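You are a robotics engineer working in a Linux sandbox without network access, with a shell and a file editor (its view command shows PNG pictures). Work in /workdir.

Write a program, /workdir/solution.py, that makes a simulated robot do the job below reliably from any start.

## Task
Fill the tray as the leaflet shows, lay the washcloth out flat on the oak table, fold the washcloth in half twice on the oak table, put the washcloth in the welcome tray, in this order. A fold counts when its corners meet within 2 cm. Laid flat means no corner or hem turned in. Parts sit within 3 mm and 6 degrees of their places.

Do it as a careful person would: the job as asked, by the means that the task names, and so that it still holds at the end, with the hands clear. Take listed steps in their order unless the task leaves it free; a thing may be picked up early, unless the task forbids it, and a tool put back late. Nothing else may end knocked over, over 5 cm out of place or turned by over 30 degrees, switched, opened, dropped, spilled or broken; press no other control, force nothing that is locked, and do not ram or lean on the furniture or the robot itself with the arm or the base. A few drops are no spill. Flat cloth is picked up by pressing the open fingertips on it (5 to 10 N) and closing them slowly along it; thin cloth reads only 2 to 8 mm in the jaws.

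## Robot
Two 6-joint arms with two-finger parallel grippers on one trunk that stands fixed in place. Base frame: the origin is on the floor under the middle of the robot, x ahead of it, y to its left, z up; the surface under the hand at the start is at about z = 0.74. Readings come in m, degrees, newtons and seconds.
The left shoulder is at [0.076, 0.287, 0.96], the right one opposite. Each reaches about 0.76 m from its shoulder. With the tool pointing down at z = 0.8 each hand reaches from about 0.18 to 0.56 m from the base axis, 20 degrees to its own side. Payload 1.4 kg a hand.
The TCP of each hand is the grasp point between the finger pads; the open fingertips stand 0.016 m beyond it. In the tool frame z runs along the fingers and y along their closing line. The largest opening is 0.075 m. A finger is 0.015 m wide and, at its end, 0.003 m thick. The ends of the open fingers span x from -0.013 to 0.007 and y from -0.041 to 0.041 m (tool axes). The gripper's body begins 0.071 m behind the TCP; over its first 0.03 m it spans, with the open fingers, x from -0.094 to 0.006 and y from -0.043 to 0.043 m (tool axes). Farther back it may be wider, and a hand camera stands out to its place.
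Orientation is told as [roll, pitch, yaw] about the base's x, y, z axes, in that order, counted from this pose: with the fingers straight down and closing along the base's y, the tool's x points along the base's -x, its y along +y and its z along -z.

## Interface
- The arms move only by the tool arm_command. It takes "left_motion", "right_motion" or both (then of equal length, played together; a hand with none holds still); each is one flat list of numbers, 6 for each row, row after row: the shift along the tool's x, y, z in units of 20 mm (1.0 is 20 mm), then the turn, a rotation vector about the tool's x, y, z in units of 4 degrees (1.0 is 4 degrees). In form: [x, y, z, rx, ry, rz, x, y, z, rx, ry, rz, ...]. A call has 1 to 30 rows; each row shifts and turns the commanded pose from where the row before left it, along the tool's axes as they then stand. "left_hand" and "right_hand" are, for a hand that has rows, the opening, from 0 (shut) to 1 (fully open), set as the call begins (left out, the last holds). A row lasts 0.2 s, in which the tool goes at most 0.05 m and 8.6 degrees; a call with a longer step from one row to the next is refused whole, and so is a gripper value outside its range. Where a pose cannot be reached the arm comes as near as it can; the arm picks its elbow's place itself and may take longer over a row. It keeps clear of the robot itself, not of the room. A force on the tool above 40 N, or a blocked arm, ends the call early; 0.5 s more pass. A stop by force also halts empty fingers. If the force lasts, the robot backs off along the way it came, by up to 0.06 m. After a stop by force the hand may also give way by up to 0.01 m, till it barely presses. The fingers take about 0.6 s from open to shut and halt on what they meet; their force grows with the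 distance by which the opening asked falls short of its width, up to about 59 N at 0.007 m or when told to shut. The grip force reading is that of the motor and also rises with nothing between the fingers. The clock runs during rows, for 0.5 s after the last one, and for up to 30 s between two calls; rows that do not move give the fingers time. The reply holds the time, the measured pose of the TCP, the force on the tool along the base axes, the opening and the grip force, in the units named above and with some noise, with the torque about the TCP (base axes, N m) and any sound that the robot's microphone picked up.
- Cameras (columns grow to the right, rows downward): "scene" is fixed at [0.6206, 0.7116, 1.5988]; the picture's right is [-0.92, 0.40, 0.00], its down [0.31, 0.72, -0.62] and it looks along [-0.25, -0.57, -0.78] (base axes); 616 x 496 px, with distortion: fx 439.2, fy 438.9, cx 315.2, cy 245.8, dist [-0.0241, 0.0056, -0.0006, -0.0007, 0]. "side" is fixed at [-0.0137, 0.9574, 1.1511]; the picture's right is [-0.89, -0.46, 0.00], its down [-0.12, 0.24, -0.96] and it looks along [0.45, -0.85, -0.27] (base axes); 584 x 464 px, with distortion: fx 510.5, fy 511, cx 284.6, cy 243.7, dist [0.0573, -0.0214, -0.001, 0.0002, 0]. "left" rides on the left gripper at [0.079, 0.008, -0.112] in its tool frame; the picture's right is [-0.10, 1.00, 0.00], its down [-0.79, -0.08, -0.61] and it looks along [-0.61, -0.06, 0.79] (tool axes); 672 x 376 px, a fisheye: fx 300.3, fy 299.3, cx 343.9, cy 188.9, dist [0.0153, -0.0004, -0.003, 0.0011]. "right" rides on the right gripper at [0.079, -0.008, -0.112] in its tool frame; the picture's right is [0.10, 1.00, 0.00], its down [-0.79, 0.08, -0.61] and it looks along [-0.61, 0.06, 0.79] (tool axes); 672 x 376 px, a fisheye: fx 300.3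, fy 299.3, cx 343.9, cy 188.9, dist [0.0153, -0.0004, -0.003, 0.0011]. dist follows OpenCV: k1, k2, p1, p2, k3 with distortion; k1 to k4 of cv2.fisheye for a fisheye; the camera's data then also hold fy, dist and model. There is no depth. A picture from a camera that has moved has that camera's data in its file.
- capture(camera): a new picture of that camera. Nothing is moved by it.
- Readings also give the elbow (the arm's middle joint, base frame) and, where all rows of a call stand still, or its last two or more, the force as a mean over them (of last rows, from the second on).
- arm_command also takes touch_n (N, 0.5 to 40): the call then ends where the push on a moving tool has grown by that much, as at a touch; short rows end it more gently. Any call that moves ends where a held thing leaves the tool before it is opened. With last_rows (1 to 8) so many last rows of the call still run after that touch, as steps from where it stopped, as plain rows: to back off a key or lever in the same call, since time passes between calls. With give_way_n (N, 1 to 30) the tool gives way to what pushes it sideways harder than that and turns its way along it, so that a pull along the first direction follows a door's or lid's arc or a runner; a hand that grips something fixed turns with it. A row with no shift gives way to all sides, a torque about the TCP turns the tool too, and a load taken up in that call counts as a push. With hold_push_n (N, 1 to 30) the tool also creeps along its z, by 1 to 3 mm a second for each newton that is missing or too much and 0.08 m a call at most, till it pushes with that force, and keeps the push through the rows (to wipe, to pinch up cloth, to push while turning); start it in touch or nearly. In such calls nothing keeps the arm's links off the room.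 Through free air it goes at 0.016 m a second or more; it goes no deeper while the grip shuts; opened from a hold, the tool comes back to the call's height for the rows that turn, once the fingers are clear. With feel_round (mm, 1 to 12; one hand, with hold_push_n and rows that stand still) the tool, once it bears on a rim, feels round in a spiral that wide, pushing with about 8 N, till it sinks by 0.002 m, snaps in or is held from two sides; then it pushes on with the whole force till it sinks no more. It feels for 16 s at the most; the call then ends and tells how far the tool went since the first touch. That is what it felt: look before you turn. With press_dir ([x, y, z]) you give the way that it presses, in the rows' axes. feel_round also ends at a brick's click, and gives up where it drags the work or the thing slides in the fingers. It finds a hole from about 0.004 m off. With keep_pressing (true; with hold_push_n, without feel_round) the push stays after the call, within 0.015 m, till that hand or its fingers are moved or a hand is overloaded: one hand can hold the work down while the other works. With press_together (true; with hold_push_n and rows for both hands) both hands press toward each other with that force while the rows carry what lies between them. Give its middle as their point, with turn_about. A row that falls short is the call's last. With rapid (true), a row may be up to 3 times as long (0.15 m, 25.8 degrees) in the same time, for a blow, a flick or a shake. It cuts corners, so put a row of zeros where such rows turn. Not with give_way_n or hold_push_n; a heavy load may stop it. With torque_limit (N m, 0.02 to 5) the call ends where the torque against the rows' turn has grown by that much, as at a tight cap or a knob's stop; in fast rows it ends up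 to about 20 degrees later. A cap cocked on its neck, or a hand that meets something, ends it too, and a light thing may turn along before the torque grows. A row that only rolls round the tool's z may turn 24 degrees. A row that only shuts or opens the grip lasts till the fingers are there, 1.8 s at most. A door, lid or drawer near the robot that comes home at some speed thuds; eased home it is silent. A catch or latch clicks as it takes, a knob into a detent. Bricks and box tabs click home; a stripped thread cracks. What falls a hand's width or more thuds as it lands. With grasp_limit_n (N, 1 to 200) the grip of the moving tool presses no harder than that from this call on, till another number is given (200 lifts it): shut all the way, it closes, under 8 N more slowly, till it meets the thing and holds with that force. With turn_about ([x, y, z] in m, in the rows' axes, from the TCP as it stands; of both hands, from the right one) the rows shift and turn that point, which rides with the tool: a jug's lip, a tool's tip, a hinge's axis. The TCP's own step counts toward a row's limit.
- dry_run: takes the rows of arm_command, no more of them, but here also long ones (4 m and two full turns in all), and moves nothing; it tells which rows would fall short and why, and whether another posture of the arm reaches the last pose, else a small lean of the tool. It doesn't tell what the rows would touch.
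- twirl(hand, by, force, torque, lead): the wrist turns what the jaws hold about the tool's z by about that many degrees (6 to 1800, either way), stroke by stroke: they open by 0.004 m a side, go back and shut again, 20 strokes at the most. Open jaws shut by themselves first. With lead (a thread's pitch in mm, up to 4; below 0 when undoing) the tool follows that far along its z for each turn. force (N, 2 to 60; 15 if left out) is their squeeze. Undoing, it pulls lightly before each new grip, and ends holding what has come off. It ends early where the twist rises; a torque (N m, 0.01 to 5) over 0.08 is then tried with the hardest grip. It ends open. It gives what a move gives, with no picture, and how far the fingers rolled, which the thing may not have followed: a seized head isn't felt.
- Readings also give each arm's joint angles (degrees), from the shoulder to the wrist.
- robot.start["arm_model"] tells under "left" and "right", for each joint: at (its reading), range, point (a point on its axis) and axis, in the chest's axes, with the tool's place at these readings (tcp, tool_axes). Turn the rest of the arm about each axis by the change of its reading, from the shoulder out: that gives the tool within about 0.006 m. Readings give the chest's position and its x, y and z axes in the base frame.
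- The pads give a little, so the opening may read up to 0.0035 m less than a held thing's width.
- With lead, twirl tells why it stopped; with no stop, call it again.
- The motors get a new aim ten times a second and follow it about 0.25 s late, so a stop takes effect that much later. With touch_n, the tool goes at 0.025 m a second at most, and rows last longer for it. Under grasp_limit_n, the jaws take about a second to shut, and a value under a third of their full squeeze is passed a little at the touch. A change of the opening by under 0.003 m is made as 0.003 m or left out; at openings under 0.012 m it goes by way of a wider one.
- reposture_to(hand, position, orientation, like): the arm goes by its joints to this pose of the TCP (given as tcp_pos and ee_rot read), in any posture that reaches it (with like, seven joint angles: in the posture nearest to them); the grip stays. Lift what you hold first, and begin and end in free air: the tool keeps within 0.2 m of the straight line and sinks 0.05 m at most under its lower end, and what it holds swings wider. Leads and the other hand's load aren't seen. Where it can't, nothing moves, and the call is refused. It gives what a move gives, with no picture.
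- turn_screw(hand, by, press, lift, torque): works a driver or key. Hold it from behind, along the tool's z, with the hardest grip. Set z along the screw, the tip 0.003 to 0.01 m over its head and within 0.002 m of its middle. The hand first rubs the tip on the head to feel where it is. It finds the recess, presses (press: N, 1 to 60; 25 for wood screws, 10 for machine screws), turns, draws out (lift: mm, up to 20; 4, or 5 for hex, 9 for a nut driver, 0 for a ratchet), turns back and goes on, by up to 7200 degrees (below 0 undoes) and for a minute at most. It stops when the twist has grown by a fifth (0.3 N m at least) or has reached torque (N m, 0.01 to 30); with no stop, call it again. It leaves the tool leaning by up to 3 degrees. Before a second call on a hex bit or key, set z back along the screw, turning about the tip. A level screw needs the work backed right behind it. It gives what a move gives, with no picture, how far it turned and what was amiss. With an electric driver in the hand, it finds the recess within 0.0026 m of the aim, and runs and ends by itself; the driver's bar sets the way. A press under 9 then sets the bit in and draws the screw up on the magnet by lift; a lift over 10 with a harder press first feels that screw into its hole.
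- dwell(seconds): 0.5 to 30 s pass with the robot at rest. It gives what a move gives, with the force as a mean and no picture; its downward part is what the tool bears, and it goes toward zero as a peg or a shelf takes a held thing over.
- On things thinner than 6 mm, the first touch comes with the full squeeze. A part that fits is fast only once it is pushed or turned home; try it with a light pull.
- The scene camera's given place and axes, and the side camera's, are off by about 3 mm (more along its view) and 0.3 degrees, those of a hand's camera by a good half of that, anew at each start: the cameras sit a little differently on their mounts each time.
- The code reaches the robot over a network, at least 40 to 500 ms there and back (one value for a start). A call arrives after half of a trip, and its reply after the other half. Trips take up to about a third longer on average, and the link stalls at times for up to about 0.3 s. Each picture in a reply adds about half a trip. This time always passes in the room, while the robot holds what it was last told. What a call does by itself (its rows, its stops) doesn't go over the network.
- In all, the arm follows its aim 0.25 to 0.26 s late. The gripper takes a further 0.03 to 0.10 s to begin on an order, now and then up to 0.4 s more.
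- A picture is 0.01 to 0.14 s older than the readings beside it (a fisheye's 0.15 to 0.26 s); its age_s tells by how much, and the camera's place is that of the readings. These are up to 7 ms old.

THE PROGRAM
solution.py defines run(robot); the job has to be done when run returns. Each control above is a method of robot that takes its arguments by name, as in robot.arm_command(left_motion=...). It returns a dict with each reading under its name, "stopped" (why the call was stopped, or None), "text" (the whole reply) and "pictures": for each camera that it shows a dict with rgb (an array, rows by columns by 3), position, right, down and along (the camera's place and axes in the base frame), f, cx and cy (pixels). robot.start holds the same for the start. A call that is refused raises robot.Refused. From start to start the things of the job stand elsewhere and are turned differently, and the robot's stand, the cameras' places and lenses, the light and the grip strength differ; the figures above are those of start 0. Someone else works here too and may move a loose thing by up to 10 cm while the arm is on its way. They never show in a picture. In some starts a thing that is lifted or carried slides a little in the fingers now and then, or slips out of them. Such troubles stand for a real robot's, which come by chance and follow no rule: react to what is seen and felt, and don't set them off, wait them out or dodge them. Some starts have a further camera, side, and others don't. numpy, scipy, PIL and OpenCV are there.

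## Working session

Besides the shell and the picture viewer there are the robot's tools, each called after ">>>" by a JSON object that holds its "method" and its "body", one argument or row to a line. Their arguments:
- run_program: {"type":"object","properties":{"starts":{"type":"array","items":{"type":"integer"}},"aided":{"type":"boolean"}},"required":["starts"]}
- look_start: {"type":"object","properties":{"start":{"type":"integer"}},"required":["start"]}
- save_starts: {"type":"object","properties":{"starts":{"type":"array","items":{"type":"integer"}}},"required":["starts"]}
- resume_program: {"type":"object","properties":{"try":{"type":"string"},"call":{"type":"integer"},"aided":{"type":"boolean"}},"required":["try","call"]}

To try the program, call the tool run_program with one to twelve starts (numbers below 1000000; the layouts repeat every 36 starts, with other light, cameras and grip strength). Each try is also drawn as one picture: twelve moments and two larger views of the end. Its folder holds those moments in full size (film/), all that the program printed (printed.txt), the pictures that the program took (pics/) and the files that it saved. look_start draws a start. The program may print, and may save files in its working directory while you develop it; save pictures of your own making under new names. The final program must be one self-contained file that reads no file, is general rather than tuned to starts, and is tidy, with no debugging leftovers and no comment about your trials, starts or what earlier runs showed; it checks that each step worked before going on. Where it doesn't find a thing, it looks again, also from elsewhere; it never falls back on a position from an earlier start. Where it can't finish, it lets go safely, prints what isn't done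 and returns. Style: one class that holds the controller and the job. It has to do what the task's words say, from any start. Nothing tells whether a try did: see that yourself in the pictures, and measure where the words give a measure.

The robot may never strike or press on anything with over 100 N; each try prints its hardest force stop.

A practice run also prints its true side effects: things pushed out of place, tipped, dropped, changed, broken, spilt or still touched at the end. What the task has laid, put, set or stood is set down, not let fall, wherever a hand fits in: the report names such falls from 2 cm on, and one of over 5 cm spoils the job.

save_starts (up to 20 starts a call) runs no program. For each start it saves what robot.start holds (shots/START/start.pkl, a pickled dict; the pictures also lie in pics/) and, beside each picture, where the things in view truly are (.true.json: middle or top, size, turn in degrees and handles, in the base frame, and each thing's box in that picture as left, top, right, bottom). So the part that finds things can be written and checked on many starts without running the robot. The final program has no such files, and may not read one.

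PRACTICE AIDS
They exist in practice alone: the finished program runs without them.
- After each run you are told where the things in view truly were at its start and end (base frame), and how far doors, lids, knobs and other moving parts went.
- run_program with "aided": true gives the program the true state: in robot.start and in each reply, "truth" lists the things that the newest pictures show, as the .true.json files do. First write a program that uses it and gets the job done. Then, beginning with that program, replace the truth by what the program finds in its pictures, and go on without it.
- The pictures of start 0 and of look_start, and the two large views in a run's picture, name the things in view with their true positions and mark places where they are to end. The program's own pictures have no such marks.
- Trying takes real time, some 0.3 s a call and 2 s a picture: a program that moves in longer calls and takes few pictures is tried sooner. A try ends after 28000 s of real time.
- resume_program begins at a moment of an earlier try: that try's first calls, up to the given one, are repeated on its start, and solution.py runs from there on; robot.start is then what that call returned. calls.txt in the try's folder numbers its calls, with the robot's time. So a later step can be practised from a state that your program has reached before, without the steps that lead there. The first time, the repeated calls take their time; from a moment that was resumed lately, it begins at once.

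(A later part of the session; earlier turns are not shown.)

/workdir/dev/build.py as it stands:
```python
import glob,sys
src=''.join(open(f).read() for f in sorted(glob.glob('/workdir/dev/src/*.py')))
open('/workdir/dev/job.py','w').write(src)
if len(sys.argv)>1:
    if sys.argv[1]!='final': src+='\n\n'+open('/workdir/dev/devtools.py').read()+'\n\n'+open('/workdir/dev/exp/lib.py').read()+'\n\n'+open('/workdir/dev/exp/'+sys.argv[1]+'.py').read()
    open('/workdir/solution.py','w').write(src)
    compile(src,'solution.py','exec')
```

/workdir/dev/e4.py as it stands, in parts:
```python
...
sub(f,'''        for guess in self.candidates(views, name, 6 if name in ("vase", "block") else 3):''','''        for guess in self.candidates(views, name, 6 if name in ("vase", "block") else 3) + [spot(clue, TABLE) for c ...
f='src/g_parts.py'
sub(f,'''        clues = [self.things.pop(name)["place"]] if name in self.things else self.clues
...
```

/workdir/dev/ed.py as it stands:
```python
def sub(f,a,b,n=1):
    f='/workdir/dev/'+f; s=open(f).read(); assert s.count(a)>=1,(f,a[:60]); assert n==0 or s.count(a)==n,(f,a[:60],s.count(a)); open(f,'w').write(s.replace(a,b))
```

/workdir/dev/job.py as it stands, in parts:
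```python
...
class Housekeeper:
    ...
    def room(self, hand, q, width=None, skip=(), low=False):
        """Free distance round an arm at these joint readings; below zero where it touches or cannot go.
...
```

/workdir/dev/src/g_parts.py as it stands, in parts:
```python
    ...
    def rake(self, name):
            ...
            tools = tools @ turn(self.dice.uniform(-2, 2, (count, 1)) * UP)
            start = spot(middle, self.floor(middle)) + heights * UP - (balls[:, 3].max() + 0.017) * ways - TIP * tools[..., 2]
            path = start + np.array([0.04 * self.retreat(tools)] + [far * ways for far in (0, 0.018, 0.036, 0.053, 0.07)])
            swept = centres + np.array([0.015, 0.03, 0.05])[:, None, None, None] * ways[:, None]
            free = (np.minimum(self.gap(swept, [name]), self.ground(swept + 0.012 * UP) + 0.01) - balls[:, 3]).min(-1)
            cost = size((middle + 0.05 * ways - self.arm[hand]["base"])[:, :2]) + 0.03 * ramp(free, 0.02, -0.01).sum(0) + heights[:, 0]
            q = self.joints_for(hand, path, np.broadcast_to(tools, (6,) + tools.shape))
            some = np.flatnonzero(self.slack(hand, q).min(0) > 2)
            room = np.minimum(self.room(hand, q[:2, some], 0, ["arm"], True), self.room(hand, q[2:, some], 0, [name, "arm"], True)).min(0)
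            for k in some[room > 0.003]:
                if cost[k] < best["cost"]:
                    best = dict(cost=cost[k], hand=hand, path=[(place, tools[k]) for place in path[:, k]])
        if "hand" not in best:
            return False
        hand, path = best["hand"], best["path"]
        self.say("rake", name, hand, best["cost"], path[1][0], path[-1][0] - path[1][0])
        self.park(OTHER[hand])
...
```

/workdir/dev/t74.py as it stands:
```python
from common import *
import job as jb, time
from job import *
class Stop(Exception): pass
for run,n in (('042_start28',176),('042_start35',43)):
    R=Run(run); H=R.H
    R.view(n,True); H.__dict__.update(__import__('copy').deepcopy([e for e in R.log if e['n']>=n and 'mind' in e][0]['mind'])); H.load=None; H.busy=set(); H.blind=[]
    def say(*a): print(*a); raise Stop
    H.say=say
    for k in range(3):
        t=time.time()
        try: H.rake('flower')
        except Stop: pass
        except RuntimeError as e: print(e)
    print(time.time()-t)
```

```bash
cd /workdir/dev; python3 - <<'E'
from ed import sub
sub('src/g_parts.py','room = np.minimum(self.room(hand, q[:2, some], 0, ["arm"], True), self.room(hand, q[2:, some], 0, [name, "arm"], True)).min(0)','room = np.concatenate([self.room(hand, q[:2, some], 0, ["arm"], True), self.room(hand, q[2:, some], 0, [name, "arm"], True)]).min(0)')
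E
python3 build.py; time python3 t74.py 2>&1 | tail -20; cat exp/parts.py
```

```text
rake flower right 0.6696761274793609 [0.691 0.    0.771] [-0.049 -0.05   0.   ]
rake flower left 0.7281967848117885 [0.693 0.003 0.771] [-0.053 -0.046  0.   ]
rake flower left 0.7279072647398751 [0.696 0.009 0.771] [-0.052 -0.047  0.   ]
0.9832124710083008
0.18337011337280273
def experiment(H):
    H.patience = 8
    try:
        H.fill_tray()
    finally:
        H.look("scene")
        print("parts", *[None if H.true_offset(n) is None else H.true_offset(n).astype(int) for n in ORDER], "t", round(H.now["t"]))
real	0m4.174s
user	0m4.049s
sys	0m0.304s
```

```bash
cd /workdir/dev; cat src/a_head.py src/b_arm.py
```

```text
"""Fill the welcome tray as its leaflet shows, then flatten, fold and stow the washcloth."""
import contextlib
import itertools

import cv2
import numpy as np
from scipy import ndimage, optimize
from scipy.spatial.transform import Rotation

HANDS = ("left", "right")
OTHER = {"left": "right", "right": "left"}
JOINTS = [0, 1, 3, 4, 5, 6]          # the six real joints among the seven readings
STIFFNESS = np.array([80.0, 80, 80, 10, 10, 10])  # of the joints, N m per radian
UP = np.array([0.0, 0.0, 1.0])
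TABLE = 0.74                         # height of the table top
CLUTTER = 0.085                      # nothing loose on it stands higher
JAW = 0.075                          # largest opening
PLATE = (0.16, 0.433, 0.861)         # front, half width and top of the plate that carries the arms
TIP = 0.016                          # fingertips beyond the TCP
RELEASE = 0.004                      # how far each finger opens to let a part go
VASE_HEIGHT = 0.048
GLOSS = 0.002                        # by how much the vase's mirroring wall makes it seem farther in the jaws
CLOTH = 0.297                        # side of the washcloth
STEP = 0.002                         # fineness of its outlines
MARKED = 0.5                         # how much a mark stands out from its rim at the least, as a logarithm
SURE, FAIR = 0.5, 0.3                # how well an outline has to match when found and when followed

# The tray, in its own frame: origin under its middle, x toward the row of holes.
TRAY_HALF = (0.150, 0.105)
TRAY_TOP = 0.022
BAY = (-0.047, 0.0965, 0.0987)       # x of the middle, half sizes
BAY_FLOOR = 0.006
RECESS = (0.0746, 0.0169, 0.0267)
HOLE_X, HOLE_R = 0.122, 0.0151
HOLE_Y = (0.0700, 0.0231, -0.0238, -0.0701)

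# What an arm's readings may be off by: joint zeros, give under gravity, play, base and hand offsets.
FLAW_MEAN = np.r_[np.zeros(6), 0.001, 0.0003, 0.012, 0.012, 0.002, 0.001, 0, 0, -0.005, 0, -0.014, np.zeros(6)]
FLAW_SPREAD = np.r_[0.015, 0.015, 0.015, 0.045, 0.035, 0.04, 0.0003, 0.0005, 0.006, 0.006, 0.002, 0.001,
                    0.012, 0.005, 0.004, 0.005, 0.007, 0.0015, 0.0015, 0.002, 0.003, 0.003, 0.003]

# The hand's shape in its tool frame: points on a finger (y from its pad) and balls (x, y, z, radius).
FINGER = np.array([[0, 0, 0.016], [0, 0.003, 0.016], [0.007, 0.004, 0.009], [-0.013, 0.003, 0.007], [0.008, 0, -0.005],
                   [0.008, 0.007, -0.02], [-0.012, 0.006, -0.01], [-0.033, 0.005, -0.02], [-0.033, 0, -0.02],
                   [0.009, 0.016, -0.043], [-0.02, 0.01, -0.04], [-0.05, 0.008, -0.043], [0.01, 0.026, -0.066],
                   [-0.03, 0.02, -0.066], [-0.07, 0.015, -0.066]])
BALLS = np.array([[x, y, -0.089, 0.02] for x in (-0.076, -0.044, -0.012) for y in (-0.025, 0, 0.025)]
                 + [[-0.044, 0, -0.13, 0.035], [-0.044, 0, -0.17, 0.042], [0.01, 0, -0.125, 0.012],
                    [0.045, 0, -0.125, 0.012], [0.09, 0, -0.122, 0.025]])
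GUARD = 0.004 + np.repeat([0, 0.027, 0.01, 0, -0.008], [30, 9, 2, 3, 5])  # what the robot keeps between these and its body


def turn(vector):
    """Rotation matrix (or matrices) of a rotation vector in radians."""
    return Rotation.from_rotvec(vector).as_matrix()


def twist(matrix):
    """Rotation vector of a rotation matrix."""
    return Rotation.from_matrix(matrix).as_rotvec()


def facing(yaw, pitch=0.0, roll=0.0):
    """Tool axes for angles in degrees; a pitch below zero points the fingers forward."""
    angles = np.stack(np.broadcast_arrays(roll, pitch, yaw), -1)
    return Rotation.from_euler("xyz", angles, degrees=True).as_matrix() * [-1, 1, -1]


def unit(vector):
    vector = np.asarray(vector, float)
    return vector / (np.linalg.norm(vector, axis=-1, keepdims=True) + 1e-12)


def size(vector):
    return np.linalg.norm(vector, axis=-1)


def heading(vector):
    """Direction of a vector in the table's plane, in degrees."""
    return np.degrees(np.arctan2(vector[1], vector[0]))


def toward(degrees):
    """Level unit vector of a heading."""
    angle = np.radians(degrees)
    return np.stack([np.cos(angle), np.sin(angle), 0 * angle], -1)


def wrap(degrees, period=360):
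    return (degrees + period / 2) % period - period / 2


def spot(xy, z):
    return np.array([xy[0], xy[1], z])


def ramp(value, low, high):
    return np.clip((value - low) / (high - low), 0, 1)


def enclosed(outline):
    """Area inside a level outline, above zero if it runs counterclockwise."""
    x, y = outline[:, 0], outline[:, 1]
    return (x @ np.roll(y, -1) - y @ np.roll(x, -1)) / 2


def shape(profile, balls, grip, square=False, crown=None, mark=None):
    """A mesh of stacked rings from rows (z, half length, half width, tinted up to the next row), all in mm.

    balls cover the part; grip is the height at which it is held; crown is the radius and the heights of an
    untinted head that may hide the rest; mark is the height and radius of a round spot on top, and the tint it lacks.
    """
    rows = np.concatenate([np.linspace(a, [*b[:3], a[3]], int(size(np.subtract(a, b)[:3]) / 6) + 1, endpoint=False)
                           for a, b in zip(profile, profile[1:])] + [profile[-1:]])
    circle = toward(np.arange(32) * 11.25)
    ring = np.clip(circle * 2 ** 0.5, -1, 1) if square else circle
    mesh = ring * rows[:, None, [1, 2, 0]] + rows[:, :1, None] * UP
    head = None if crown is None else np.concatenate([circle * crown[0] + z * UP for z in crown[1:]]) / 1000
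    return dict(mesh=mesh / 1000, tinted=rows[:-1, 3] > 0, balls=np.array(balls) / 1000, grip=grip / 1000,
                crown=head, square=square, mark=mark and (mark[0] / 1000, mark[1] / 1000, mark[2]))


FLASK = shape([(0, 0, 0, 1), (0, 14.5, 14.5, 1), (0.6, 15, 15, 1), (22.4, 15, 15, 0), (47, 15, 15, 1), (56, 15, 15, 1),
               (61, 12.8, 12.8, 1), (64, 9.5, 9.5, 0)],
              [(0, 0, 12, 15), (0, 0, 30, 15), (0, 0, 48, 15), (0, 0, 69, 10)], 48, crown=(9.5, 64, 78))
VASE = shape([(0, 0, 0, 1), (0, 12.5, 12.5, 1), (2.5, 15, 15, 1), (48, 15, 15, 1), (48, 0, 0, 1)],
             [(0, 0, 12, 15), (0, 0, 34, 15)], 37, mark=(48, 4.8, 2))
FLOWER = shape([(0, 0, 0, 1), (0, 2.5, 2.5, 1), (51, 2.5, 2.5, 1), (54, 5.5, 5.5, 1), (62, 5.5, 5.5, 0)],
               [(0, 0, 5, 4), (0, 0, 20, 4), (0, 0, 35, 4), (0, 0, 60, 20)], 64, crown=(18, 62, 66), mark=(64.5, 3.1, 1))
SOAP = shape([(0, 0, 0, 1), (0, 23.5, 13.5, 1), (2.5, 25.7, 15.7, 1), (21.5, 25.7, 15.7, 1), (24, 23.5, 13.5, 1), (24, 0, 0, 1)],
             [(-11, 0, 8, 18), (11, 0, 8, 18)], 17, square=True)
BLOCK = shape([(0, 0, 0, 1), (0, 22, 22, 1), (28, 22, 22, 1), (28, 0, 0, 1)],
              [(x, y, 14, 14) for x in (-10, 10) for y in (-10, 10)], 20, square=True, mark=(28, 3, 2))

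# Each part with the mix of redness, blueness and brightness that sets it off, and its seat in the tray.
PARTS = {
    "yellow flask": dict(FLASK, mix=(-0.5, -1, 0), seat=(HOLE_X, HOLE_Y[0], BAY_FLOOR), rim=TRAY_TOP),
    "pink flask": dict(FLASK, mix=(1, 1, 0), seat=(HOLE_X, HOLE_Y[1], BAY_FLOOR), rim=TRAY_TOP),
    "blue flask": dict(FLASK, mix=(-1, 0.6, -0.2), seat=(HOLE_X, HOLE_Y[2], BAY_FLOOR), rim=TRAY_TOP),
    "vase": dict(VASE, mix=(-0.8, 0, -0.6), seat=(HOLE_X, HOLE_Y[3], BAY_FLOOR), rim=TRAY_TOP),
    "flower": dict(FLOWER, mix=(-1, -0.4, 0), seat=(HOLE_X, HOLE_Y[3], BAY_FLOOR + 0.012), rim=BAY_FLOOR + VASE_HEIGHT),
    "soap": dict(SOAP, mix=(-1.5, -1, 0), seat=(RECESS[0], 0, 0.012), rim=TRAY_TOP),
    "block": dict(BLOCK, mix=None),
}
ORDER = [name for name, part in PARTS.items() if "seat" in part]


class Housekeeper:
    """Controller of the two arms, their sight, and the job."""

    def __init__(self, robot):
        self.robot = robot
        self.now = robot.start
        self.arm = {h: self.read_arm(h) for h in HANDS}
        self.flaw = {h: FLAW_MEAN.copy() for h in HANDS}
        self.aim = {h: self.reading(h) for h in HANDS}
        self.mount = {h: self.read_mount(h) for h in HANDS}
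        self.dice = np.random.default_rng(0)
        self.last_moved = None
        self.busy = set()
        self.shunned = {hand: [] for hand in HANDS}
        self.backdrop = 1.0
        self.tray = None
        self.sightings = []
        self.things = {}
        self.oak = {}
        self.seated = []
        self.load = None
        self.clues = []
        self.blind = []
        self.edge = self.site = self.block = None
        self.folded = False
        self.doubled = []
        self.patience = 12

    # ------------------------------------------------------------------ kinematics

    def read_arm(self, hand):
        """Link lengths and joint ranges from the robot's description of an arm."""
        model = self.robot.start["arm_model"][hand]
        chest = np.array(self.robot.start["chest position"])
        at = np.radians(model["at"])[JOINTS]
        point = np.array(model["point"])[JOINTS] + chest
        roll_axis = unit(model["axis"][6])
        wrist = point[5] + roll_axis * ((point[4] - point[5]) @ roll_axis)
        forearm = point[3] - point[2]
        return dict(
            side=1 if hand == "right" else -1, range=np.radians(model["range"])[JOINTS],
            base=spot(point[0], point[1, 2]), lead=size(point[1, :2] - point[0, :2]),
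            upper=size(point[2] - point[1]), fore=size(forearm), link=size(wrist - point[3]),
            kink=at[1] + at[2] - np.arctan2(size(forearm[:2]), forearm[2]),
            wrist=np.array(model["tool_axes"]) @ (wrist - chest - model["tcp"]))

    def read_mount(self, hand):
        """Place and axes of a hand's camera in its tool frame."""
        picture = self.robot.start["pictures"][hand]
        place, axes = self.reading(hand)
        return axes.T @ (picture["position"] - place), axes.T @ self.given_axes(picture)

    def reading(self, hand):
        roll, pitch, yaw = self.now[hand + "_ee_rot"]
        return np.array(self.now[hand + "_tcp_pos"]), facing(yaw, pitch, roll)

    def chain(self, hand, q):
        """Tool place, tool axes and the points shoulder, elbow, forearm's end and wrist."""
        arm = self.arm[hand]
        q = np.moveaxis(np.asarray(q), -1, 0)[..., None]
        swing = np.degrees(arm["side"] * q[0, ..., 0])
        out, across = toward(swing), toward(swing + 90)
        slope = q[1] + q[2] + q[3]
        shoulder = arm["base"] + arm["lead"] * out
        elbow = shoulder + arm["upper"] * (np.sin(q[1]) * out + np.cos(q[1]) * UP)
        bend = q[1] + q[2] - arm["kink"]
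        end = elbow + arm["fore"] * (np.sin(bend) * out + np.cos(bend) * UP)
        link = np.sin(slope) * out + np.cos(slope) * UP
        back = np.cos(slope) * out - np.sin(slope) * UP
        lean, roll = arm["side"] * (np.pi / 2 - q[4]), arm["side"] * q[5]
        beside = np.cos(lean) * across - np.sin(lean) * link
        axes = np.stack([np.cos(roll) * back + np.sin(roll) * beside, np.cos(roll) * beside - np.sin(roll) * back,
                         np.cos(lean) * link + np.sin(lean) * across], -1)
        wrist = end + arm["link"] * link
        return wrist - axes @ arm["wrist"], axes, (shoulder, elbow, end, wrist), (out, across, back)

    def solve(self, hand, place, axes):
        """Joint angles for tool poses; the elbow is left straight where a pose is too far."""
        arm = self.arm[hand]
        reach = place + axes @ arm["wrist"] - arm["base"]
        swing = np.arctan2(reach[..., 1], reach[..., 0])
        out, across = toward(np.degrees(swing)), toward(np.degrees(swing) + 90)
        along = axes[..., 2]
        slope = np.arctan2((along * out).sum(-1), along[..., 2]) % (2 * np.pi)
        r = size(reach[..., :2]) - arm["lead"] - arm["link"] * np.sin(slope)
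        z = reach[..., 2] - arm["link"] * np.cos(slope)
        upper, fore = arm["upper"], arm["fore"]
        bend = np.arccos(np.clip((r * r + z * z - upper ** 2 - fore ** 2) / (2 * upper * fore), -1, 1))
        lift = np.arctan2(r, z) - np.arctan2(fore * np.sin(bend), upper + fore * np.cos(bend))
        ahead = np.sin(slope)[..., None] * UP - np.cos(slope)[..., None] * out
        lean = np.arcsin(np.clip((along * across).sum(-1), -1, 1))
        roll = np.arctan2((axes[..., 1] * ahead).sum(-1), -(axes[..., 0] * ahead).sum(-1))
        side = arm["side"]
        return np.stack([side * swing, lift, bend + arm["kink"], slope - lift - bend - arm["kink"],
                         np.pi / 2 - side * lean, side * roll], -1)

    def slack(self, hand, q):
        """Degrees to the nearest joint limit or to a straight elbow."""
        arm = self.arm[hand]
        room = np.minimum(q - arm["range"][:, 0], arm["range"][:, 1] - q).min(-1)
        return np.degrees(np.minimum(room, (q[..., 2] - arm["kink"] - 0.1) / 2))

    def within_range(self, hand, q):
        low, high = self.arm[hand]["range"].T
        return np.clip(q, np.maximum(low + 0.005, np.where(np.arange(6) == 2, self.arm[hand]["kink"] + 0.11, -9)), high - 0.005)

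    def give(self, hand, q, flaw):
        """How far each joint truly stands from its reading."""
        place, axes, (shoulder, elbow, end, wrist), (out, across, back) = self.chain(hand, q)
        grip = place + axes @ [-0.035, 0, -0.1]
        masses = [(1.47, (shoulder + elbow) / 2), (0.98, (elbow + end) / 2), (0.87, (end + 3 * wrist) / 4), (0.75, grip)]
        load = [9.8 * sum(m * ((c - pivot) * out).sum(-1) for m, c in masses[k:])
                for k, pivot in enumerate((shoulder, elbow, end))]
        load.append(self.arm[hand]["side"] * (back * np.cross(grip - wrist, -7.35 * UP)).sum(-1))
        load = np.stack(load, -1)
        error = np.zeros(np.shape(q)) + flaw[:6]
        error[..., 1:5] += flaw[6:10] * load
        error[..., 3:5] += flaw[10:12] * np.tanh(load[..., 2:] / 0.05)
        return error

    def true_pose(self, hand, q, flaw=None):
        """Where the tool truly is at these joint readings."""
        flaw = self.flaw[hand] if flaw is None else flaw
        place, axes = self.chain(hand, q + self.give(hand, q, flaw))[:2]
        base, tilt = self.arm[hand]["base"], turn([flaw[15], flaw[16], 0])
        return (place + axes @ flaw[17:20] - base) @ tilt.T + base + flaw[12:15], tilt @ axes @ turn(flaw[20:23])

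    def joints_for(self, hand, place, axes):
        """Joint readings at which the tool truly has this pose."""
        flaw = self.flaw[hand]
        base, tilt = self.arm[hand]["base"], turn([flaw[15], flaw[16], 0])
        axes = tilt.T @ axes @ turn(flaw[20:23]).T
        q = self.solve(hand, (place - base - flaw[12:15]) @ tilt + base - axes @ flaw[17:20], axes)
        readings = q - self.give(hand, q - flaw[:6], flaw)
        straight = q[..., 2] < self.arm[hand]["kink"] + 0.02
        readings[..., 2] = np.where(straight, self.arm[hand]["kink"], readings[..., 2])
        return readings

    def joints(self, hand):
        return self.solve(hand, *self.reading(hand))

    def pose(self, hand):
        """True pose of the tool now."""
        return self.true_pose(hand, self.joints(hand))

    def goal(self, hand):
        """True pose that the tool is commanded to."""
        return self.true_pose(hand, self.solve(hand, *self.aim[hand]))

    def width(self, hand):
        return self.now[hand + "_gripper_width"]

    # ------------------------------------------------------------------ motion

    @contextlib.contextmanager
    def attempt(self, remedy):
        """A piece of work after whose failure the remedy is applied, so that it can be tried again."""
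        try:
            yield
        except RuntimeError as trouble:
            self.say("TROUBLE", trouble)
            for _ in range(2):
                with contextlib.suppress(RuntimeError):
                    return remedy()

    @staticmethod
    def strides(places, axes, step, degrees):
        """How many rows of this length and turn it takes from each pose to the next."""
        spins = np.degrees(size(twist(axes[1:] @ axes[:-1].transpose(0, 2, 1))))
        return np.maximum(size(np.diff(places, axis=0)) / step, spins / degrees)

    @staticmethod
    def resample(marks, stations, track, **options):
        return np.stack([np.interp(marks, stations, column, **options) for column in track.T], 1)

    def play(self, tracks, grip=None, **options):
        """Run joint tracks of one or both hands as rows; returns why it stopped early, if it did."""
        count, strides, poses = max(len(track) for track in tracks.values()), [], {}
        tracks = {hand: np.vstack([self.solve(hand, *self.aim[hand]), track] + [track[-1]] * (count - len(track))) for hand, track in tracks.items()}
        for hand, track in tracks.items():
            self.last_moved = hand
            if self.slack(hand, track[-1]) < 0:
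                raise RuntimeError(f"a pose is beyond the {hand} arm")
            strides.append(self.strides(*self.chain(hand, track)[:2], 0.046, 8))
        marks = np.concatenate([k + np.linspace(0, 1, int(stride) + 2)[1:] for k, stride in enumerate(np.max(strides, 0))])
        for hand, track in tracks.items():
            poses[hand] = list(zip(*self.chain(hand, self.resample(marks, np.arange(count + 1), track))[:2]))
        for hand, width in (grip or {}).items():
            options[hand + "_hand"] = float(np.clip(width / JAW, 0, 1))
        for first in range(0, len(marks), 30):
            aim = dict(self.aim)
            for hand in tracks:
                rows = []
                for place, axes in poses[hand][first:first + 30]:
                    was, old = aim[hand]
                    rows += [*(old.T @ (place - was) / 0.02), *(np.degrees(twist(old.T @ axes)) / 4)]
                    aim[hand] = place, axes
                options[hand + "_motion"] = [round(float(value), 5) for value in rows]
            try:
                self.now, self.aim = self.robot.arm_command(**options), aim
            except self.robot.Refused as refusal:
                raise RuntimeError(f"a move was refused: {refusal}") from refusal
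            why = self.now["stopped"] or next((text for key, text in self.now.items() if "out of reach" in key), None)
            for hand in tracks:
                if any(key.startswith(hand + " hand out of reach") for key in self.now):
                    self.shunned[hand].append(self.solve(hand, *self.aim[hand]))
                if why:
                    self.aim[hand] = self.reading(hand)
            if why:
                return why
        return None

    def lines(self, paths, step, stray):
        """Joint tracks that take one or both tools, in step, on straight lines through true poses, or within stray of them."""
        was = {hand: self.goal(hand) for hand in paths}
        tracks = {hand: [] for hand in paths}
        for leg in zip(*paths.values()):
            shifts = {hand: (np.asarray(place, float) - was[hand][0], twist(was[hand][1].T @ (was[hand][1] if axes is None else axes)))
                      for hand, (place, axes) in zip(paths, leg)}
            count = max(max(size(shift) / step, np.degrees(size(spin)) / min(7.5, 400 * step)) for shift, spin in shifts.values())
            share = np.linspace(0, 1, int(count) + 2)[1:, None]
            for hand, (shift, spin) in shifts.items():
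                places, turns = was[hand][0] + share * shift, was[hand][1] @ turn(share * spin)
                tracks[hand].append(self.within_range(hand, self.joints_for(hand, places, turns)))
                if size(self.true_pose(hand, tracks[hand][-1])[0] - places).max() > stray:
                    raise RuntimeError(f"a straight move is beyond the {hand} arm")
                was[hand] = places[-1], turns[-1]
        return {hand: np.concatenate(track) for hand, track in tracks.items()}

    def glide(self, paths, step=0.03, grip=None, rest=0, stray=0.012, **options):
        """Straight moves of one or both tools through lists of true poses."""
        tracks = self.lines(paths, step, stray)
        for hand, track in tracks.items():
            tracks[hand] = np.concatenate([track] + [track[-1:]] * rest)
        return self.play(tracks, None if grip is None else dict.fromkeys(paths, grip), **options)

    def move(self, hand, place, axes=None, step=0.03, **options):
        return self.glide({hand: [(place, axes)]}, step, **options)

    def hold_still(self, hands, rows=1, width=None, **options):
        """Rows without a move, for the jaws or for pressing."""
        tracks = {hand: np.array([self.within_range(hand, self.solve(hand, *self.aim[hand]))] * rows) for hand in hands}
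        return self.play(tracks, None if width is None else dict.fromkeys(hands, width), **options)

    def settle(self, hand, place, axes, within=0.0007, tries=5):
        """Shift the command until the tool is read to be at a place in spite of the joints' friction."""
        for _ in range(tries):
            miss = place - self.pose(hand)[0]
            if size(miss[:2]) < within and abs(miss[2]) < 2.5 * within:
                return
            aim = self.goal(hand)[0]
            if size(aim + miss - place) > 0.012:
                return
            self.steer(hand, [(aim + 0.4 * miss, axes), (aim + 0.8 * miss, axes)])

    def steer(self, hand, path, step=0.03, **options):
        """Straight moves of one tool, which nothing is expected to stop."""
        why = self.glide({hand: path}, step, **options)
        if why:
            raise RuntimeError(f"the {hand} arm was stopped: {why}")
```

```bash
cd /workdir/dev; python3 build.py parts; sed -n 1,330p src/g_parts.py
```

```text
    # ------------------------------------------------------------------ keeping track of the parts

    def note(self, name, place, axes):
        """Remember where a part rests."""
        balls = PARTS[name]["balls"]
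        posts = [(x, y, r, z + r) for (x, y, z), r in zip(place + balls[:, :3] @ axes.T, balls[:, 3])]
        self.things[name] = dict(place=place, axes=axes, posts=posts)

    def middle(self, name):
        thing = self.things[name]
        return thing["place"] + thing["axes"] @ PARTS[name]["balls"][:, :3].mean(0)

    def surroundings(self):
        """Patches of the table round the tray."""
        return [self.patch(self.tray_points([x, y, 0]), half, TABLE + 0.02) for x, y, half in (
            (0.02, 0.27, (0.13, 0.15)), (0.2, 0.27, (0.11, 0.15)), (0.22, 0.05, (0.09, 0.15)),
            (0.17, -0.13, (0.14, 0.09)), (-0.06, -0.16, (0.14, 0.06)))]

    def survey(self):
        """Get the bearings, look round the tray and note all parts that can be made out."""
        views = self.get_bearings()
        self.find_site(views)
        views += [self.observe(HANDS, patch, 0.3, 15) for patch in self.surroundings()]
        views = [view for view in views if view is not None]
        for name in PARTS:
            found = self.find(views, name)
            if found and found[2] > SURE:
                self.note(name, *found[:2])

    def search(self, name):
        """Find a part anew, standing or fallen: first about where it was, then all round the tray."""
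        clues = [self.middle(name)] if name in self.things else self.clues
        self.clues, views = [], []
        self.things.pop(name, None)
        if "seat" in PARTS[name] and any(size((clue - self.seat(name)[0])[:2]) < 0.1 for clue in clues) and self.inspect_seat(name):
            return
        patches = [self.patch(clue, 0.11, TABLE + 0.02) for clue in clues * 2]
        for patch in patches + 2 * (self.surroundings() + [self.patch(self.tray, 0.14), self.patch((0.22, self.tray[1]), (0.06, 0.2))]):
            views.append(self.observe(HANDS, patch, 0.28, 15, views))
            views = [view for view in views if view is not None]
            found = self.find(views, name, True, clues)
            if found and found[2] > SURE / 2:
                for _ in range(1 + (name == "vase")):
                    closer = self.observe(HANDS, self.patch(found[0], 0.06, found[0][2] + 0.02), 0.22, 45, views[-1:], 1.0)
                    views += [closer] * (closer is not None)
                found = self.find(views, name, True, clues)
                if found and found[2] > SURE:
                    return self.note(name, *found[:2])
        if "seat" not in PARTS[name] or not self.inspect_seat(name):
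            raise RuntimeError(f"the {name} is not to be seen")

    def track(self, view, name, reach=12):
        """Correct a part's pose from a new picture; False if it is not about where it was."""
        thing = self.things[name]
        place, axes, match = self.fit_part([view], name, thing["place"], thing["axes"], self.resting(name, thing["axes"]),
                                           (reach, reach / 2, 4, 2.5, 2))
        if match > FAIR:
            self.note(name, spot(place, thing["place"][2]), turn(twist(axes @ thing["axes"].T) * UP) @ thing["axes"])
        return match > FAIR

    def track_tray(self, view, pivot, search=0.0):
        """Correct the tray's pose from a hand's picture, most exactly about a point of it; False if it does not match."""
        fit = self.fit_to_tray(view, search)
        if fit is None:
            return False
        change = view["axes"] @ fit["axes"].T
        found = view["place"] + change @ (self.tray_points(pivot) - fit["place"])
        yaw = self.tray[2] + twist(change)[2]
        self.tray = np.r_[(found - turn([0, 0, yaw]) @ pivot)[:2], yaw]
        for name in self.seated:
            self.note(name, *self.seat(name))
        return True

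    def refind_tray(self):
        """Look at the whole tray, which may have been moved."""
        views = []
        for _ in range(4):
            view = self.observe(HANDS, self.patch(self.tray, 0.17), 0.36, 15, views)
            if view is not None:
                views.append(view)
                if self.track_tray(view, np.zeros(3), 2):
                    return
                known, rough = self.tray, self.spot_tray(view)
                self.tray = known if rough is None else rough
                if self.track_tray(view, np.zeros(3), 4):
                    return
                self.tray = known
        raise RuntimeError("the tray cannot be made out")

    def seat(self, name):
        """The pose that a part is to have in the tray."""
        return self.tray_points(PARTS[name]["seat"]), turn([0, 0, self.tray[2] + np.pi / 2])

    # ------------------------------------------------------------------ planning grasps

    def grasps(self, name, final):
        """Tool places and axes with which a part can be taken as it rests, its widths, the openings, and costs.

        A flower is held by its head for the vase and by its stem to be laid elsewhere. Skewed jaws turn a part as they shut.
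        A way from which the camera has failed to see the part costs more.
        """
        part, place, axes = PARTS[name], self.things[name]["place"], self.things[name]["axes"]
        along, pitches = axes[:, 2], np.arange(-55, 46, 5)
        point, clear, options = place + (part["grip"] if along[2] > -0.9 else 0.011) * along, 0.003, []
        if part["square"]:
            points = place + part["mesh"].reshape(-1, 3) @ axes.T
            point, clear = spot(points.mean(0), points[:, 2].max() - 0.007), 0.012
            skews = [0] if final or name == "block" else (-22, -11, 0, 11, 22)
            for across, flip, skew in itertools.product(axes.T[abs(axes[2]) < 0.5], (90, -90), skews):
                opening = min(JAW, round(np.ptp(points @ toward(heading(across) + skew)) + 0.02, 3))
                options += [(point, facing(heading(across) + flip + skew, pitch), round(np.ptp(points @ across), 3), opening,
                             abs(skew) / 15) for pitch in pitches]
        else:
            width = 0.041 if name == "flower" else 0.03
            yaws = range(0, 360, 10) if abs(along[2]) > 0.9 else heading(along) + np.array([0] if final else [0, 180])
            cost = name == "flower" and not final
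            options = [(point, facing(yaw, pitch), width, width + 0.02, cost) for yaw in yaws for pitch in pitches]
            if abs(along[2]) < 0.9 and name != "flower" and not final:
                options += [(place + at * along, facing(yaw + skew, pitch), width, 0.05 + abs(skew) / 2000, 0.5 + abs(skew) / 10)
                            for at in (0.011, 0.024, 0.037) for yaw in yaws for skew in range(-30, 31, 15) for pitch in pitches]
        if name == "flower" and along[2] < 0.9 and not final:
            clear = 0.001
            for at, flip, pitch, roll in itertools.product((0.014, 0.024, 0.045), range(0, 360, 180 if along[2] > -0.9 else 90),
                                                           pitches[:-5], range(-45, 46, 15)):
                tool = turn(np.radians(roll) * along) @ facing(heading(along) + flip, pitch)
                rim = 0.022 * unit(along * (tool[:, 2] @ along) - tool[:, 2])
                x, _, z = (((0.063 - at) * along + np.array([0 * rim, rim])) @ tool).T
                if (x > 0.012).all() or (x < 0.8 * z - 0.02).all() or (z > 0.022).all():
                    options += [(place + at * along, turn(np.radians(skew) * UP) @ tool, 0.005, 0.024 - abs(roll) / 15000,
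                                 abs(roll) / 35 + abs(skew) / 30) for skew in range(-30, 31, 15)]
            for skew, pitch, roll in itertools.product(range(-30, 31, 15) if along[2] > -0.9 else [], range(-65, -34, 5), (-30, -15, 0, 15, 30)):
                tool = turn(np.radians(skew) * UP) @ turn(np.radians(roll) * along) @ facing(heading(along), pitch)
                back = turn(np.radians(skew) * UP) @ turn(np.radians(roll) * along) @ facing(heading(along) + 180, pitch)
                options += [(point + 0.004 * UP, axes, 0.041, 0.068, 3 + abs(skew) / 15 + abs(roll) / 30) for axes in (tool, back)]
                for side in (-1, 1):
                    tool = turn(np.radians(skew) * UP) @ facing(heading(along) + 90 * side, 0, -15 * side) @ turn([0, np.radians(pitch), 0])
                    options += [(point - 0.022 * tool[:, 2] + 0.002 * UP, tool, 0.005, 0.04, 3 + abs(skew) / 15)] * (roll == 0)
        points, tools, widths, openings, costs = (np.array(column) for column in zip(*options))
        tips = (tools[:, 2, :1] * FINGER[:4, 0] + tools[:, 2, 2:] * FINGER[:4, 2]).min(1) - abs(tools[:, 2, 1]) * (openings / 2 + 0.003)
        back = np.clip((self.floor(self.middle(name)) + clear - points[:, 2] - tips) / -tools[:, 2, 2], 0, None)
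        costs = costs + np.where(back < 0.012 + 0.003 * part["square"], 60 * back, np.inf)
        for middle, tool in self.blind:
            costs += 3 * ramp(size(tools[..., 0] - tool[:, 0]), 0.9, 0.4) * (size(middle - self.middle(name)) < 0.012)
        costs += abs(np.degrees(np.arcsin(tools[:, 2, 0])) + 25) / 60 * (abs(along[2]) > 0.9 or not final)
        return points - back[:, None] * tools[..., 2], tools, widths, openings, costs

    @staticmethod
    def retreat(tools):
        """The direction in which a tool comes to a grasp and leaves it."""
        return unit(0.35 * UP - tools[..., 2])

    def strain(self, hand, places, tools, opening, skip):
        """Cost of tool poses at the table, with the way there and up; infinite where they cannot be had."""
        shifts = np.stack([0 * places, 0.025 * self.retreat(tools), 0.05 * self.retreat(tools), 0 * places + 0.04 * UP])
        q = self.joints_for(hand, places + shifts, np.broadcast_to(tools, (4,) + tools.shape))
        slack = self.slack(hand, q).min(0)
        cost = np.where(slack > 2.5, 1.5 * ramp(slack, 14, 2) ** 2 + (q[0, :, 4] - np.pi / 2) ** 2 + 0.1 * abs(q[0, :, 5]), np.inf)
        for width in np.unique(opening[np.isfinite(cost)]):
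            some = np.isfinite(cost) & (opening == width)
            room = self.room(hand, q[:3, some], width, [*skip, "arm"], low=True).min(0)
            cost[some] += np.where(room > 0.001, 2 * ramp(room, 0.015, 0) ** 2, np.inf)
        return cost + 2 * ramp(tools[:, 2, 0], -0.7, -0.92)

    def plan(self, name, targets, hands=HANDS, final=False):
        """The easiest grasp that takes a part to one of these (place, axes, cost); None if none does."""
        place, axes = self.things[name]["place"], self.things[name]["axes"]
        places, tools, widths, openings, costs = self.grasps(name, final)
        ends, turns, extras = (np.array(column) for column in zip(*targets))
        changes, best, planting = turns @ axes.T, dict(cost=np.inf), name == "flower" and final
        for hand in hands:
            taking = costs + self.strain(hand, places, tools, openings, [name])
            good = np.argsort(taking)[:min(250, np.isfinite(taking).sum())]
            if len(good):
                g, t = (index.ravel() for index in np.meshgrid(good, np.arange(len(targets))))
                there = ends[t] + (changes[t] @ (places[g] - place)[..., None])[..., 0]
                then = changes[t] @ tools[g]
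                total = taking[g] + extras[t] + self.strain(hand, there, then, widths[g] + 2 * RELEASE * (1 + planting), [name] + ["vase"] * planting)
                if final:
                    total += ramp(abs(wrap(heading(then[:, :, 1].T) - 110)), 20, 120) * 4 + 4 * ramp(then[:, 2, 0], -0.25, 0.1)
                    total[then[:, 2, 0] < -0.85] = np.inf
                k = total.argmin()
                if total[k] < best["cost"]:
                    best = dict(cost=total[k], final=final, name=name, hand=hand, width=widths[g[k]], opening=openings[g[k]],
                                offset=(places[g[k]] - place) @ axes, tool=axes.T @ tools[g[k]], place=ends[t[k]], axes=turns[t[k]], then=then[k])
        return best if "hand" in best else None

    @staticmethod
    def turned(name, axes):
        """All axes of a part that count as the same as these."""
        if name == "soap":
            return [axes * signs for signs in ((1, 1, 1), (-1, -1, 1), (1, -1, -1), (-1, 1, -1))]
        return [axes @ turn(np.radians(yaw) * UP) for yaw in range(0, 360, 10)]

    def plan_to_seat(self, name):
        place, axes = self.seat(name)
        flip = 0.024 * UP
        return self.plan(name, [(place + flip * (option[2, 2] < 0), option, 0) for option in self.turned(name, axes)], final=True)

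    def plan_to_bay(self, name):
        """A plan that lays a part in the tray's bay, as near as can be to the way in which it is best taken for its seat."""
        part, now = PARTS[name], self.things[name]["axes"]
        local = part["mesh"].reshape(-1, 3)
        attitudes, targets = [now] + [np.eye(3)] * int(name != "flower" and now[2, 2] < 0.9), []
        if now[2, 2] < -0.9 and not part["square"]:
            attitudes = [turn(np.radians(105 if name == "flower" else 90) * toward(way)) @ now for way in range(0, 360, 30)]
        for x, y in itertools.product((-0.09, -0.045), (-0.045, 0.045, -0.155)):
            middle = self.tray_points([x, y, BAY_FLOOR * (y > -0.1)])
            if self.gap(middle, [name]) < 0.045:
                continue
            out = heading(middle - self.arm["right"]["base"])
            for axes, yaw in itertools.product(attitudes, range(0, 360, 15)):
                axes = turn(np.radians(yaw) * UP) @ axes
                standing = axes[2, 2] > 0.9
                lengthwise = axes[:, 0 if part["square"] else 2]
                cost = abs(wrap(heading(lengthwise) - out - 90, 180)) / 15 * (lengthwise[2] < 0.9)
                cost += 3 * (not standing and name != "flower") + 5 * size(middle[:2] - self.arm["right"]["base"][:2]) + 3 * (y < -0.1)
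                points = local @ axes.T
                targets.append((middle - spot((points.max(0) + points.min(0)) / 2, points[:, 2].min()), axes, cost))
        return self.plan(name, targets) if targets else None

    # ------------------------------------------------------------------ taking and setting down

    def clear_pose(self, hand, place, axes, way=UP, below=0.0):
        """The first pose along a way from this one in which the hand and its load are above the clutter."""
        for far in np.arange(0.05, 0.3, 0.01):
            there = place + far * way
            if there[2] - max(below, 0.03) > TABLE + CLUTTER + 0.005:
                tool = self.eased(hand, there, axes, JAW)
                if self.room(hand, self.joints_for(hand, there, tool), JAW, ["arm"]) > 0.01:
                    return there, tool
        raise RuntimeError(f"no room over the table for the {hand} hand")

    def take(self, plan):
        """Grasp and lift a part as planned; False, with the hand clear again, if it is not where it was thought to be.

        A part that was found again in the same spot after the hand's camera missed it is taken on trust.
        """
        name, hand = plan["name"], plan["hand"]
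        hidden = any(size(middle - self.middle(name)) < 0.012 for middle, _ in self.blind)

        def grasp():
            thing = self.things[name]
            return thing["place"] + thing["axes"] @ plan["offset"], thing["axes"] @ plan["tool"]

        planned, tool = grasp()
        way = self.retreat(tool)
        self.park(OTHER[hand])
        self.travel(hand, self.joints_for(hand, *self.clear_pose(hand, planned, tool, way)), plan["opening"])
        for stations, step in (([0.045], 0.02), ([0.01, 0], 0.015)):
            seen = self.track(self.look(hand), name)
            if not (seen or hidden) or size(grasp()[0] - planned) > 0.015:
                self.blind += [(self.middle(name), tool)] * (not seen)
                self.rise(hand)
                return False
            place, tool = grasp()
            self.steer(hand, [(place + far * way, tool) for far in stations], step)
        self.settle(hand, place, tool, 0.0015, 2)
        self.hold_still([hand], 2, 0.0, grasp_limit_n=12 if name == "flower" else 45)
        place, tool = self.pose(hand)
        self.squeeze(name, place, tool)
        thing = self.things[name]
        leeway = self.resting(name, thing["axes"], 0.0015) * [1, 1, 3, 1, 1, 0.3]
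        found, axes, match = self.fit_part([self.look(hand)], name, thing["place"], thing["axes"], leeway, (8, 6, 4, 2.5, 2))
        if match < FAIR:
            found, axes = thing["place"], thing["axes"]
        self.load = dict(name=name, hand=hand, width=self.width(hand), place=(found - place) @ tool, axes=tool.T @ axes,
                         origin=dict(name=name, hand=hand, place=spot(found, thing["place"][2]), axes=axes, then=tool))
        self.busy.add(hand)
        if not max(plan["width"] - 0.008, 0.001) < self.width(hand) < plan["width"] + 0.007:
            self.release(plan["opening"])
            return False
        place, tool = self.goal(hand)
        self.steer(hand, [(place + 0.035 * UP, tool)], 0.012)
        self.steer(hand, [self.clear_pose(hand, place, tool, below=self.hang())], 0.02)
        del self.things[name]
        return True

    def squeeze(self, name, place, tool):
        """Note a part where shut jaws leave it: square to them and midway between them."""
        found, axes, across = self.things[name]["place"], self.things[name]["axes"], tool[:, 1]
        level = [axis for axis in (axes.T if PARTS[name]["square"] else axes.T[2:]) if abs(axis[2]) < 0.5]
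        if level:
            along = min(level + [np.cross(UP, level[0])], key=lambda axis: abs(unit(axis) @ across))
            spin = turn(-np.arctan(along @ across / (np.cross(UP, along) @ across)) * UP)
            found, axes = place + spin @ (found - place), spin @ axes
        centre = found + axes[:, 2] * (PARTS[name]["grip"] if name == "flower" else PARTS[name]["balls"][:, 2].mean())
        self.note(name, found - spot(across, 0) * ((centre - place) @ across) / size(across[:2]) ** 2, axes)

    def load_pose(self, place, tool):
        """Pose of the held part for a pose of the tool."""
        return place + tool @ self.load["place"], tool @ self.load["axes"]

    def hang(self):
        """How far the held part reaches from the TCP."""
        return size(self.load["place"]) + 0.01

    def fit_load(self, views):
        """Pose of the held part in the room and its match, from its hand's picture and any others."""
        name, (place, tool) = self.load["name"], views[0]["tool"]
        found, axes = self.load_pose(place, tool)

        def fit(drop, shift, swing, slide, reaches):
            leeway = np.kron(np.eye(2), tool) * [shift, 0.0007, shift, swing / 2, swing, swing / 2]
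            leeway[:3, 3:] = np.cross(leeway[3:, 3:].T, found + axes @ PARTS[name]["balls"][:, :3].mean(0) - place).T
            return self.fit_part(views, name, found - drop * UP, axes, np.c_[leeway, [0, 0, slide, 0, 0, 0]], reaches)

        if len(views) > 1:
            return fit(0, 0.004, 0.05, 0.005, (8, 6, 4, 2.5, 2))
        firm = fit(0, 0.001, 0.015, 0.001, (6, 4, 2.5, 2))
        slid = max((fit(drop, 0.001, 0.05, 0.005, (16, 10, 6, 4, 2.5, 2)) for drop in (0, 0.008, 0.016, -0.008)), key=lambda trial: trial[2])
        return slid if slid[2] > firm[2] + 0.1 else firm

    def check_load(self, *views):
        """Correct the part's pose in the jaws, in which it may have slid."""
        load, (place, tool) = self.load, views[0]["tool"]
        found, axes, match = self.fit_load(views)
        if match < FAIR / len(views) or self.width(load["hand"]) < load["width"] / 2:
            raise RuntimeError(f"the {load['name']} has slipped")
        load["place"], load["axes"] = (found - place) @ tool, tool.T @ axes

    def tool_for(self, place, axes, tool):
        """The tool pose near these tool axes that gives the held part this pose; a round part keeps its spin."""
        held = tool @ self.load["axes"]
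        if PARTS[self.load["name"]]["square"]:
            tool = axes @ self.load["axes"].T
        else:
            tool = turn(np.cross(held[:, 2], axes[:, 2])) @ tool
        return place - tool @ self.load["place"], tool
```

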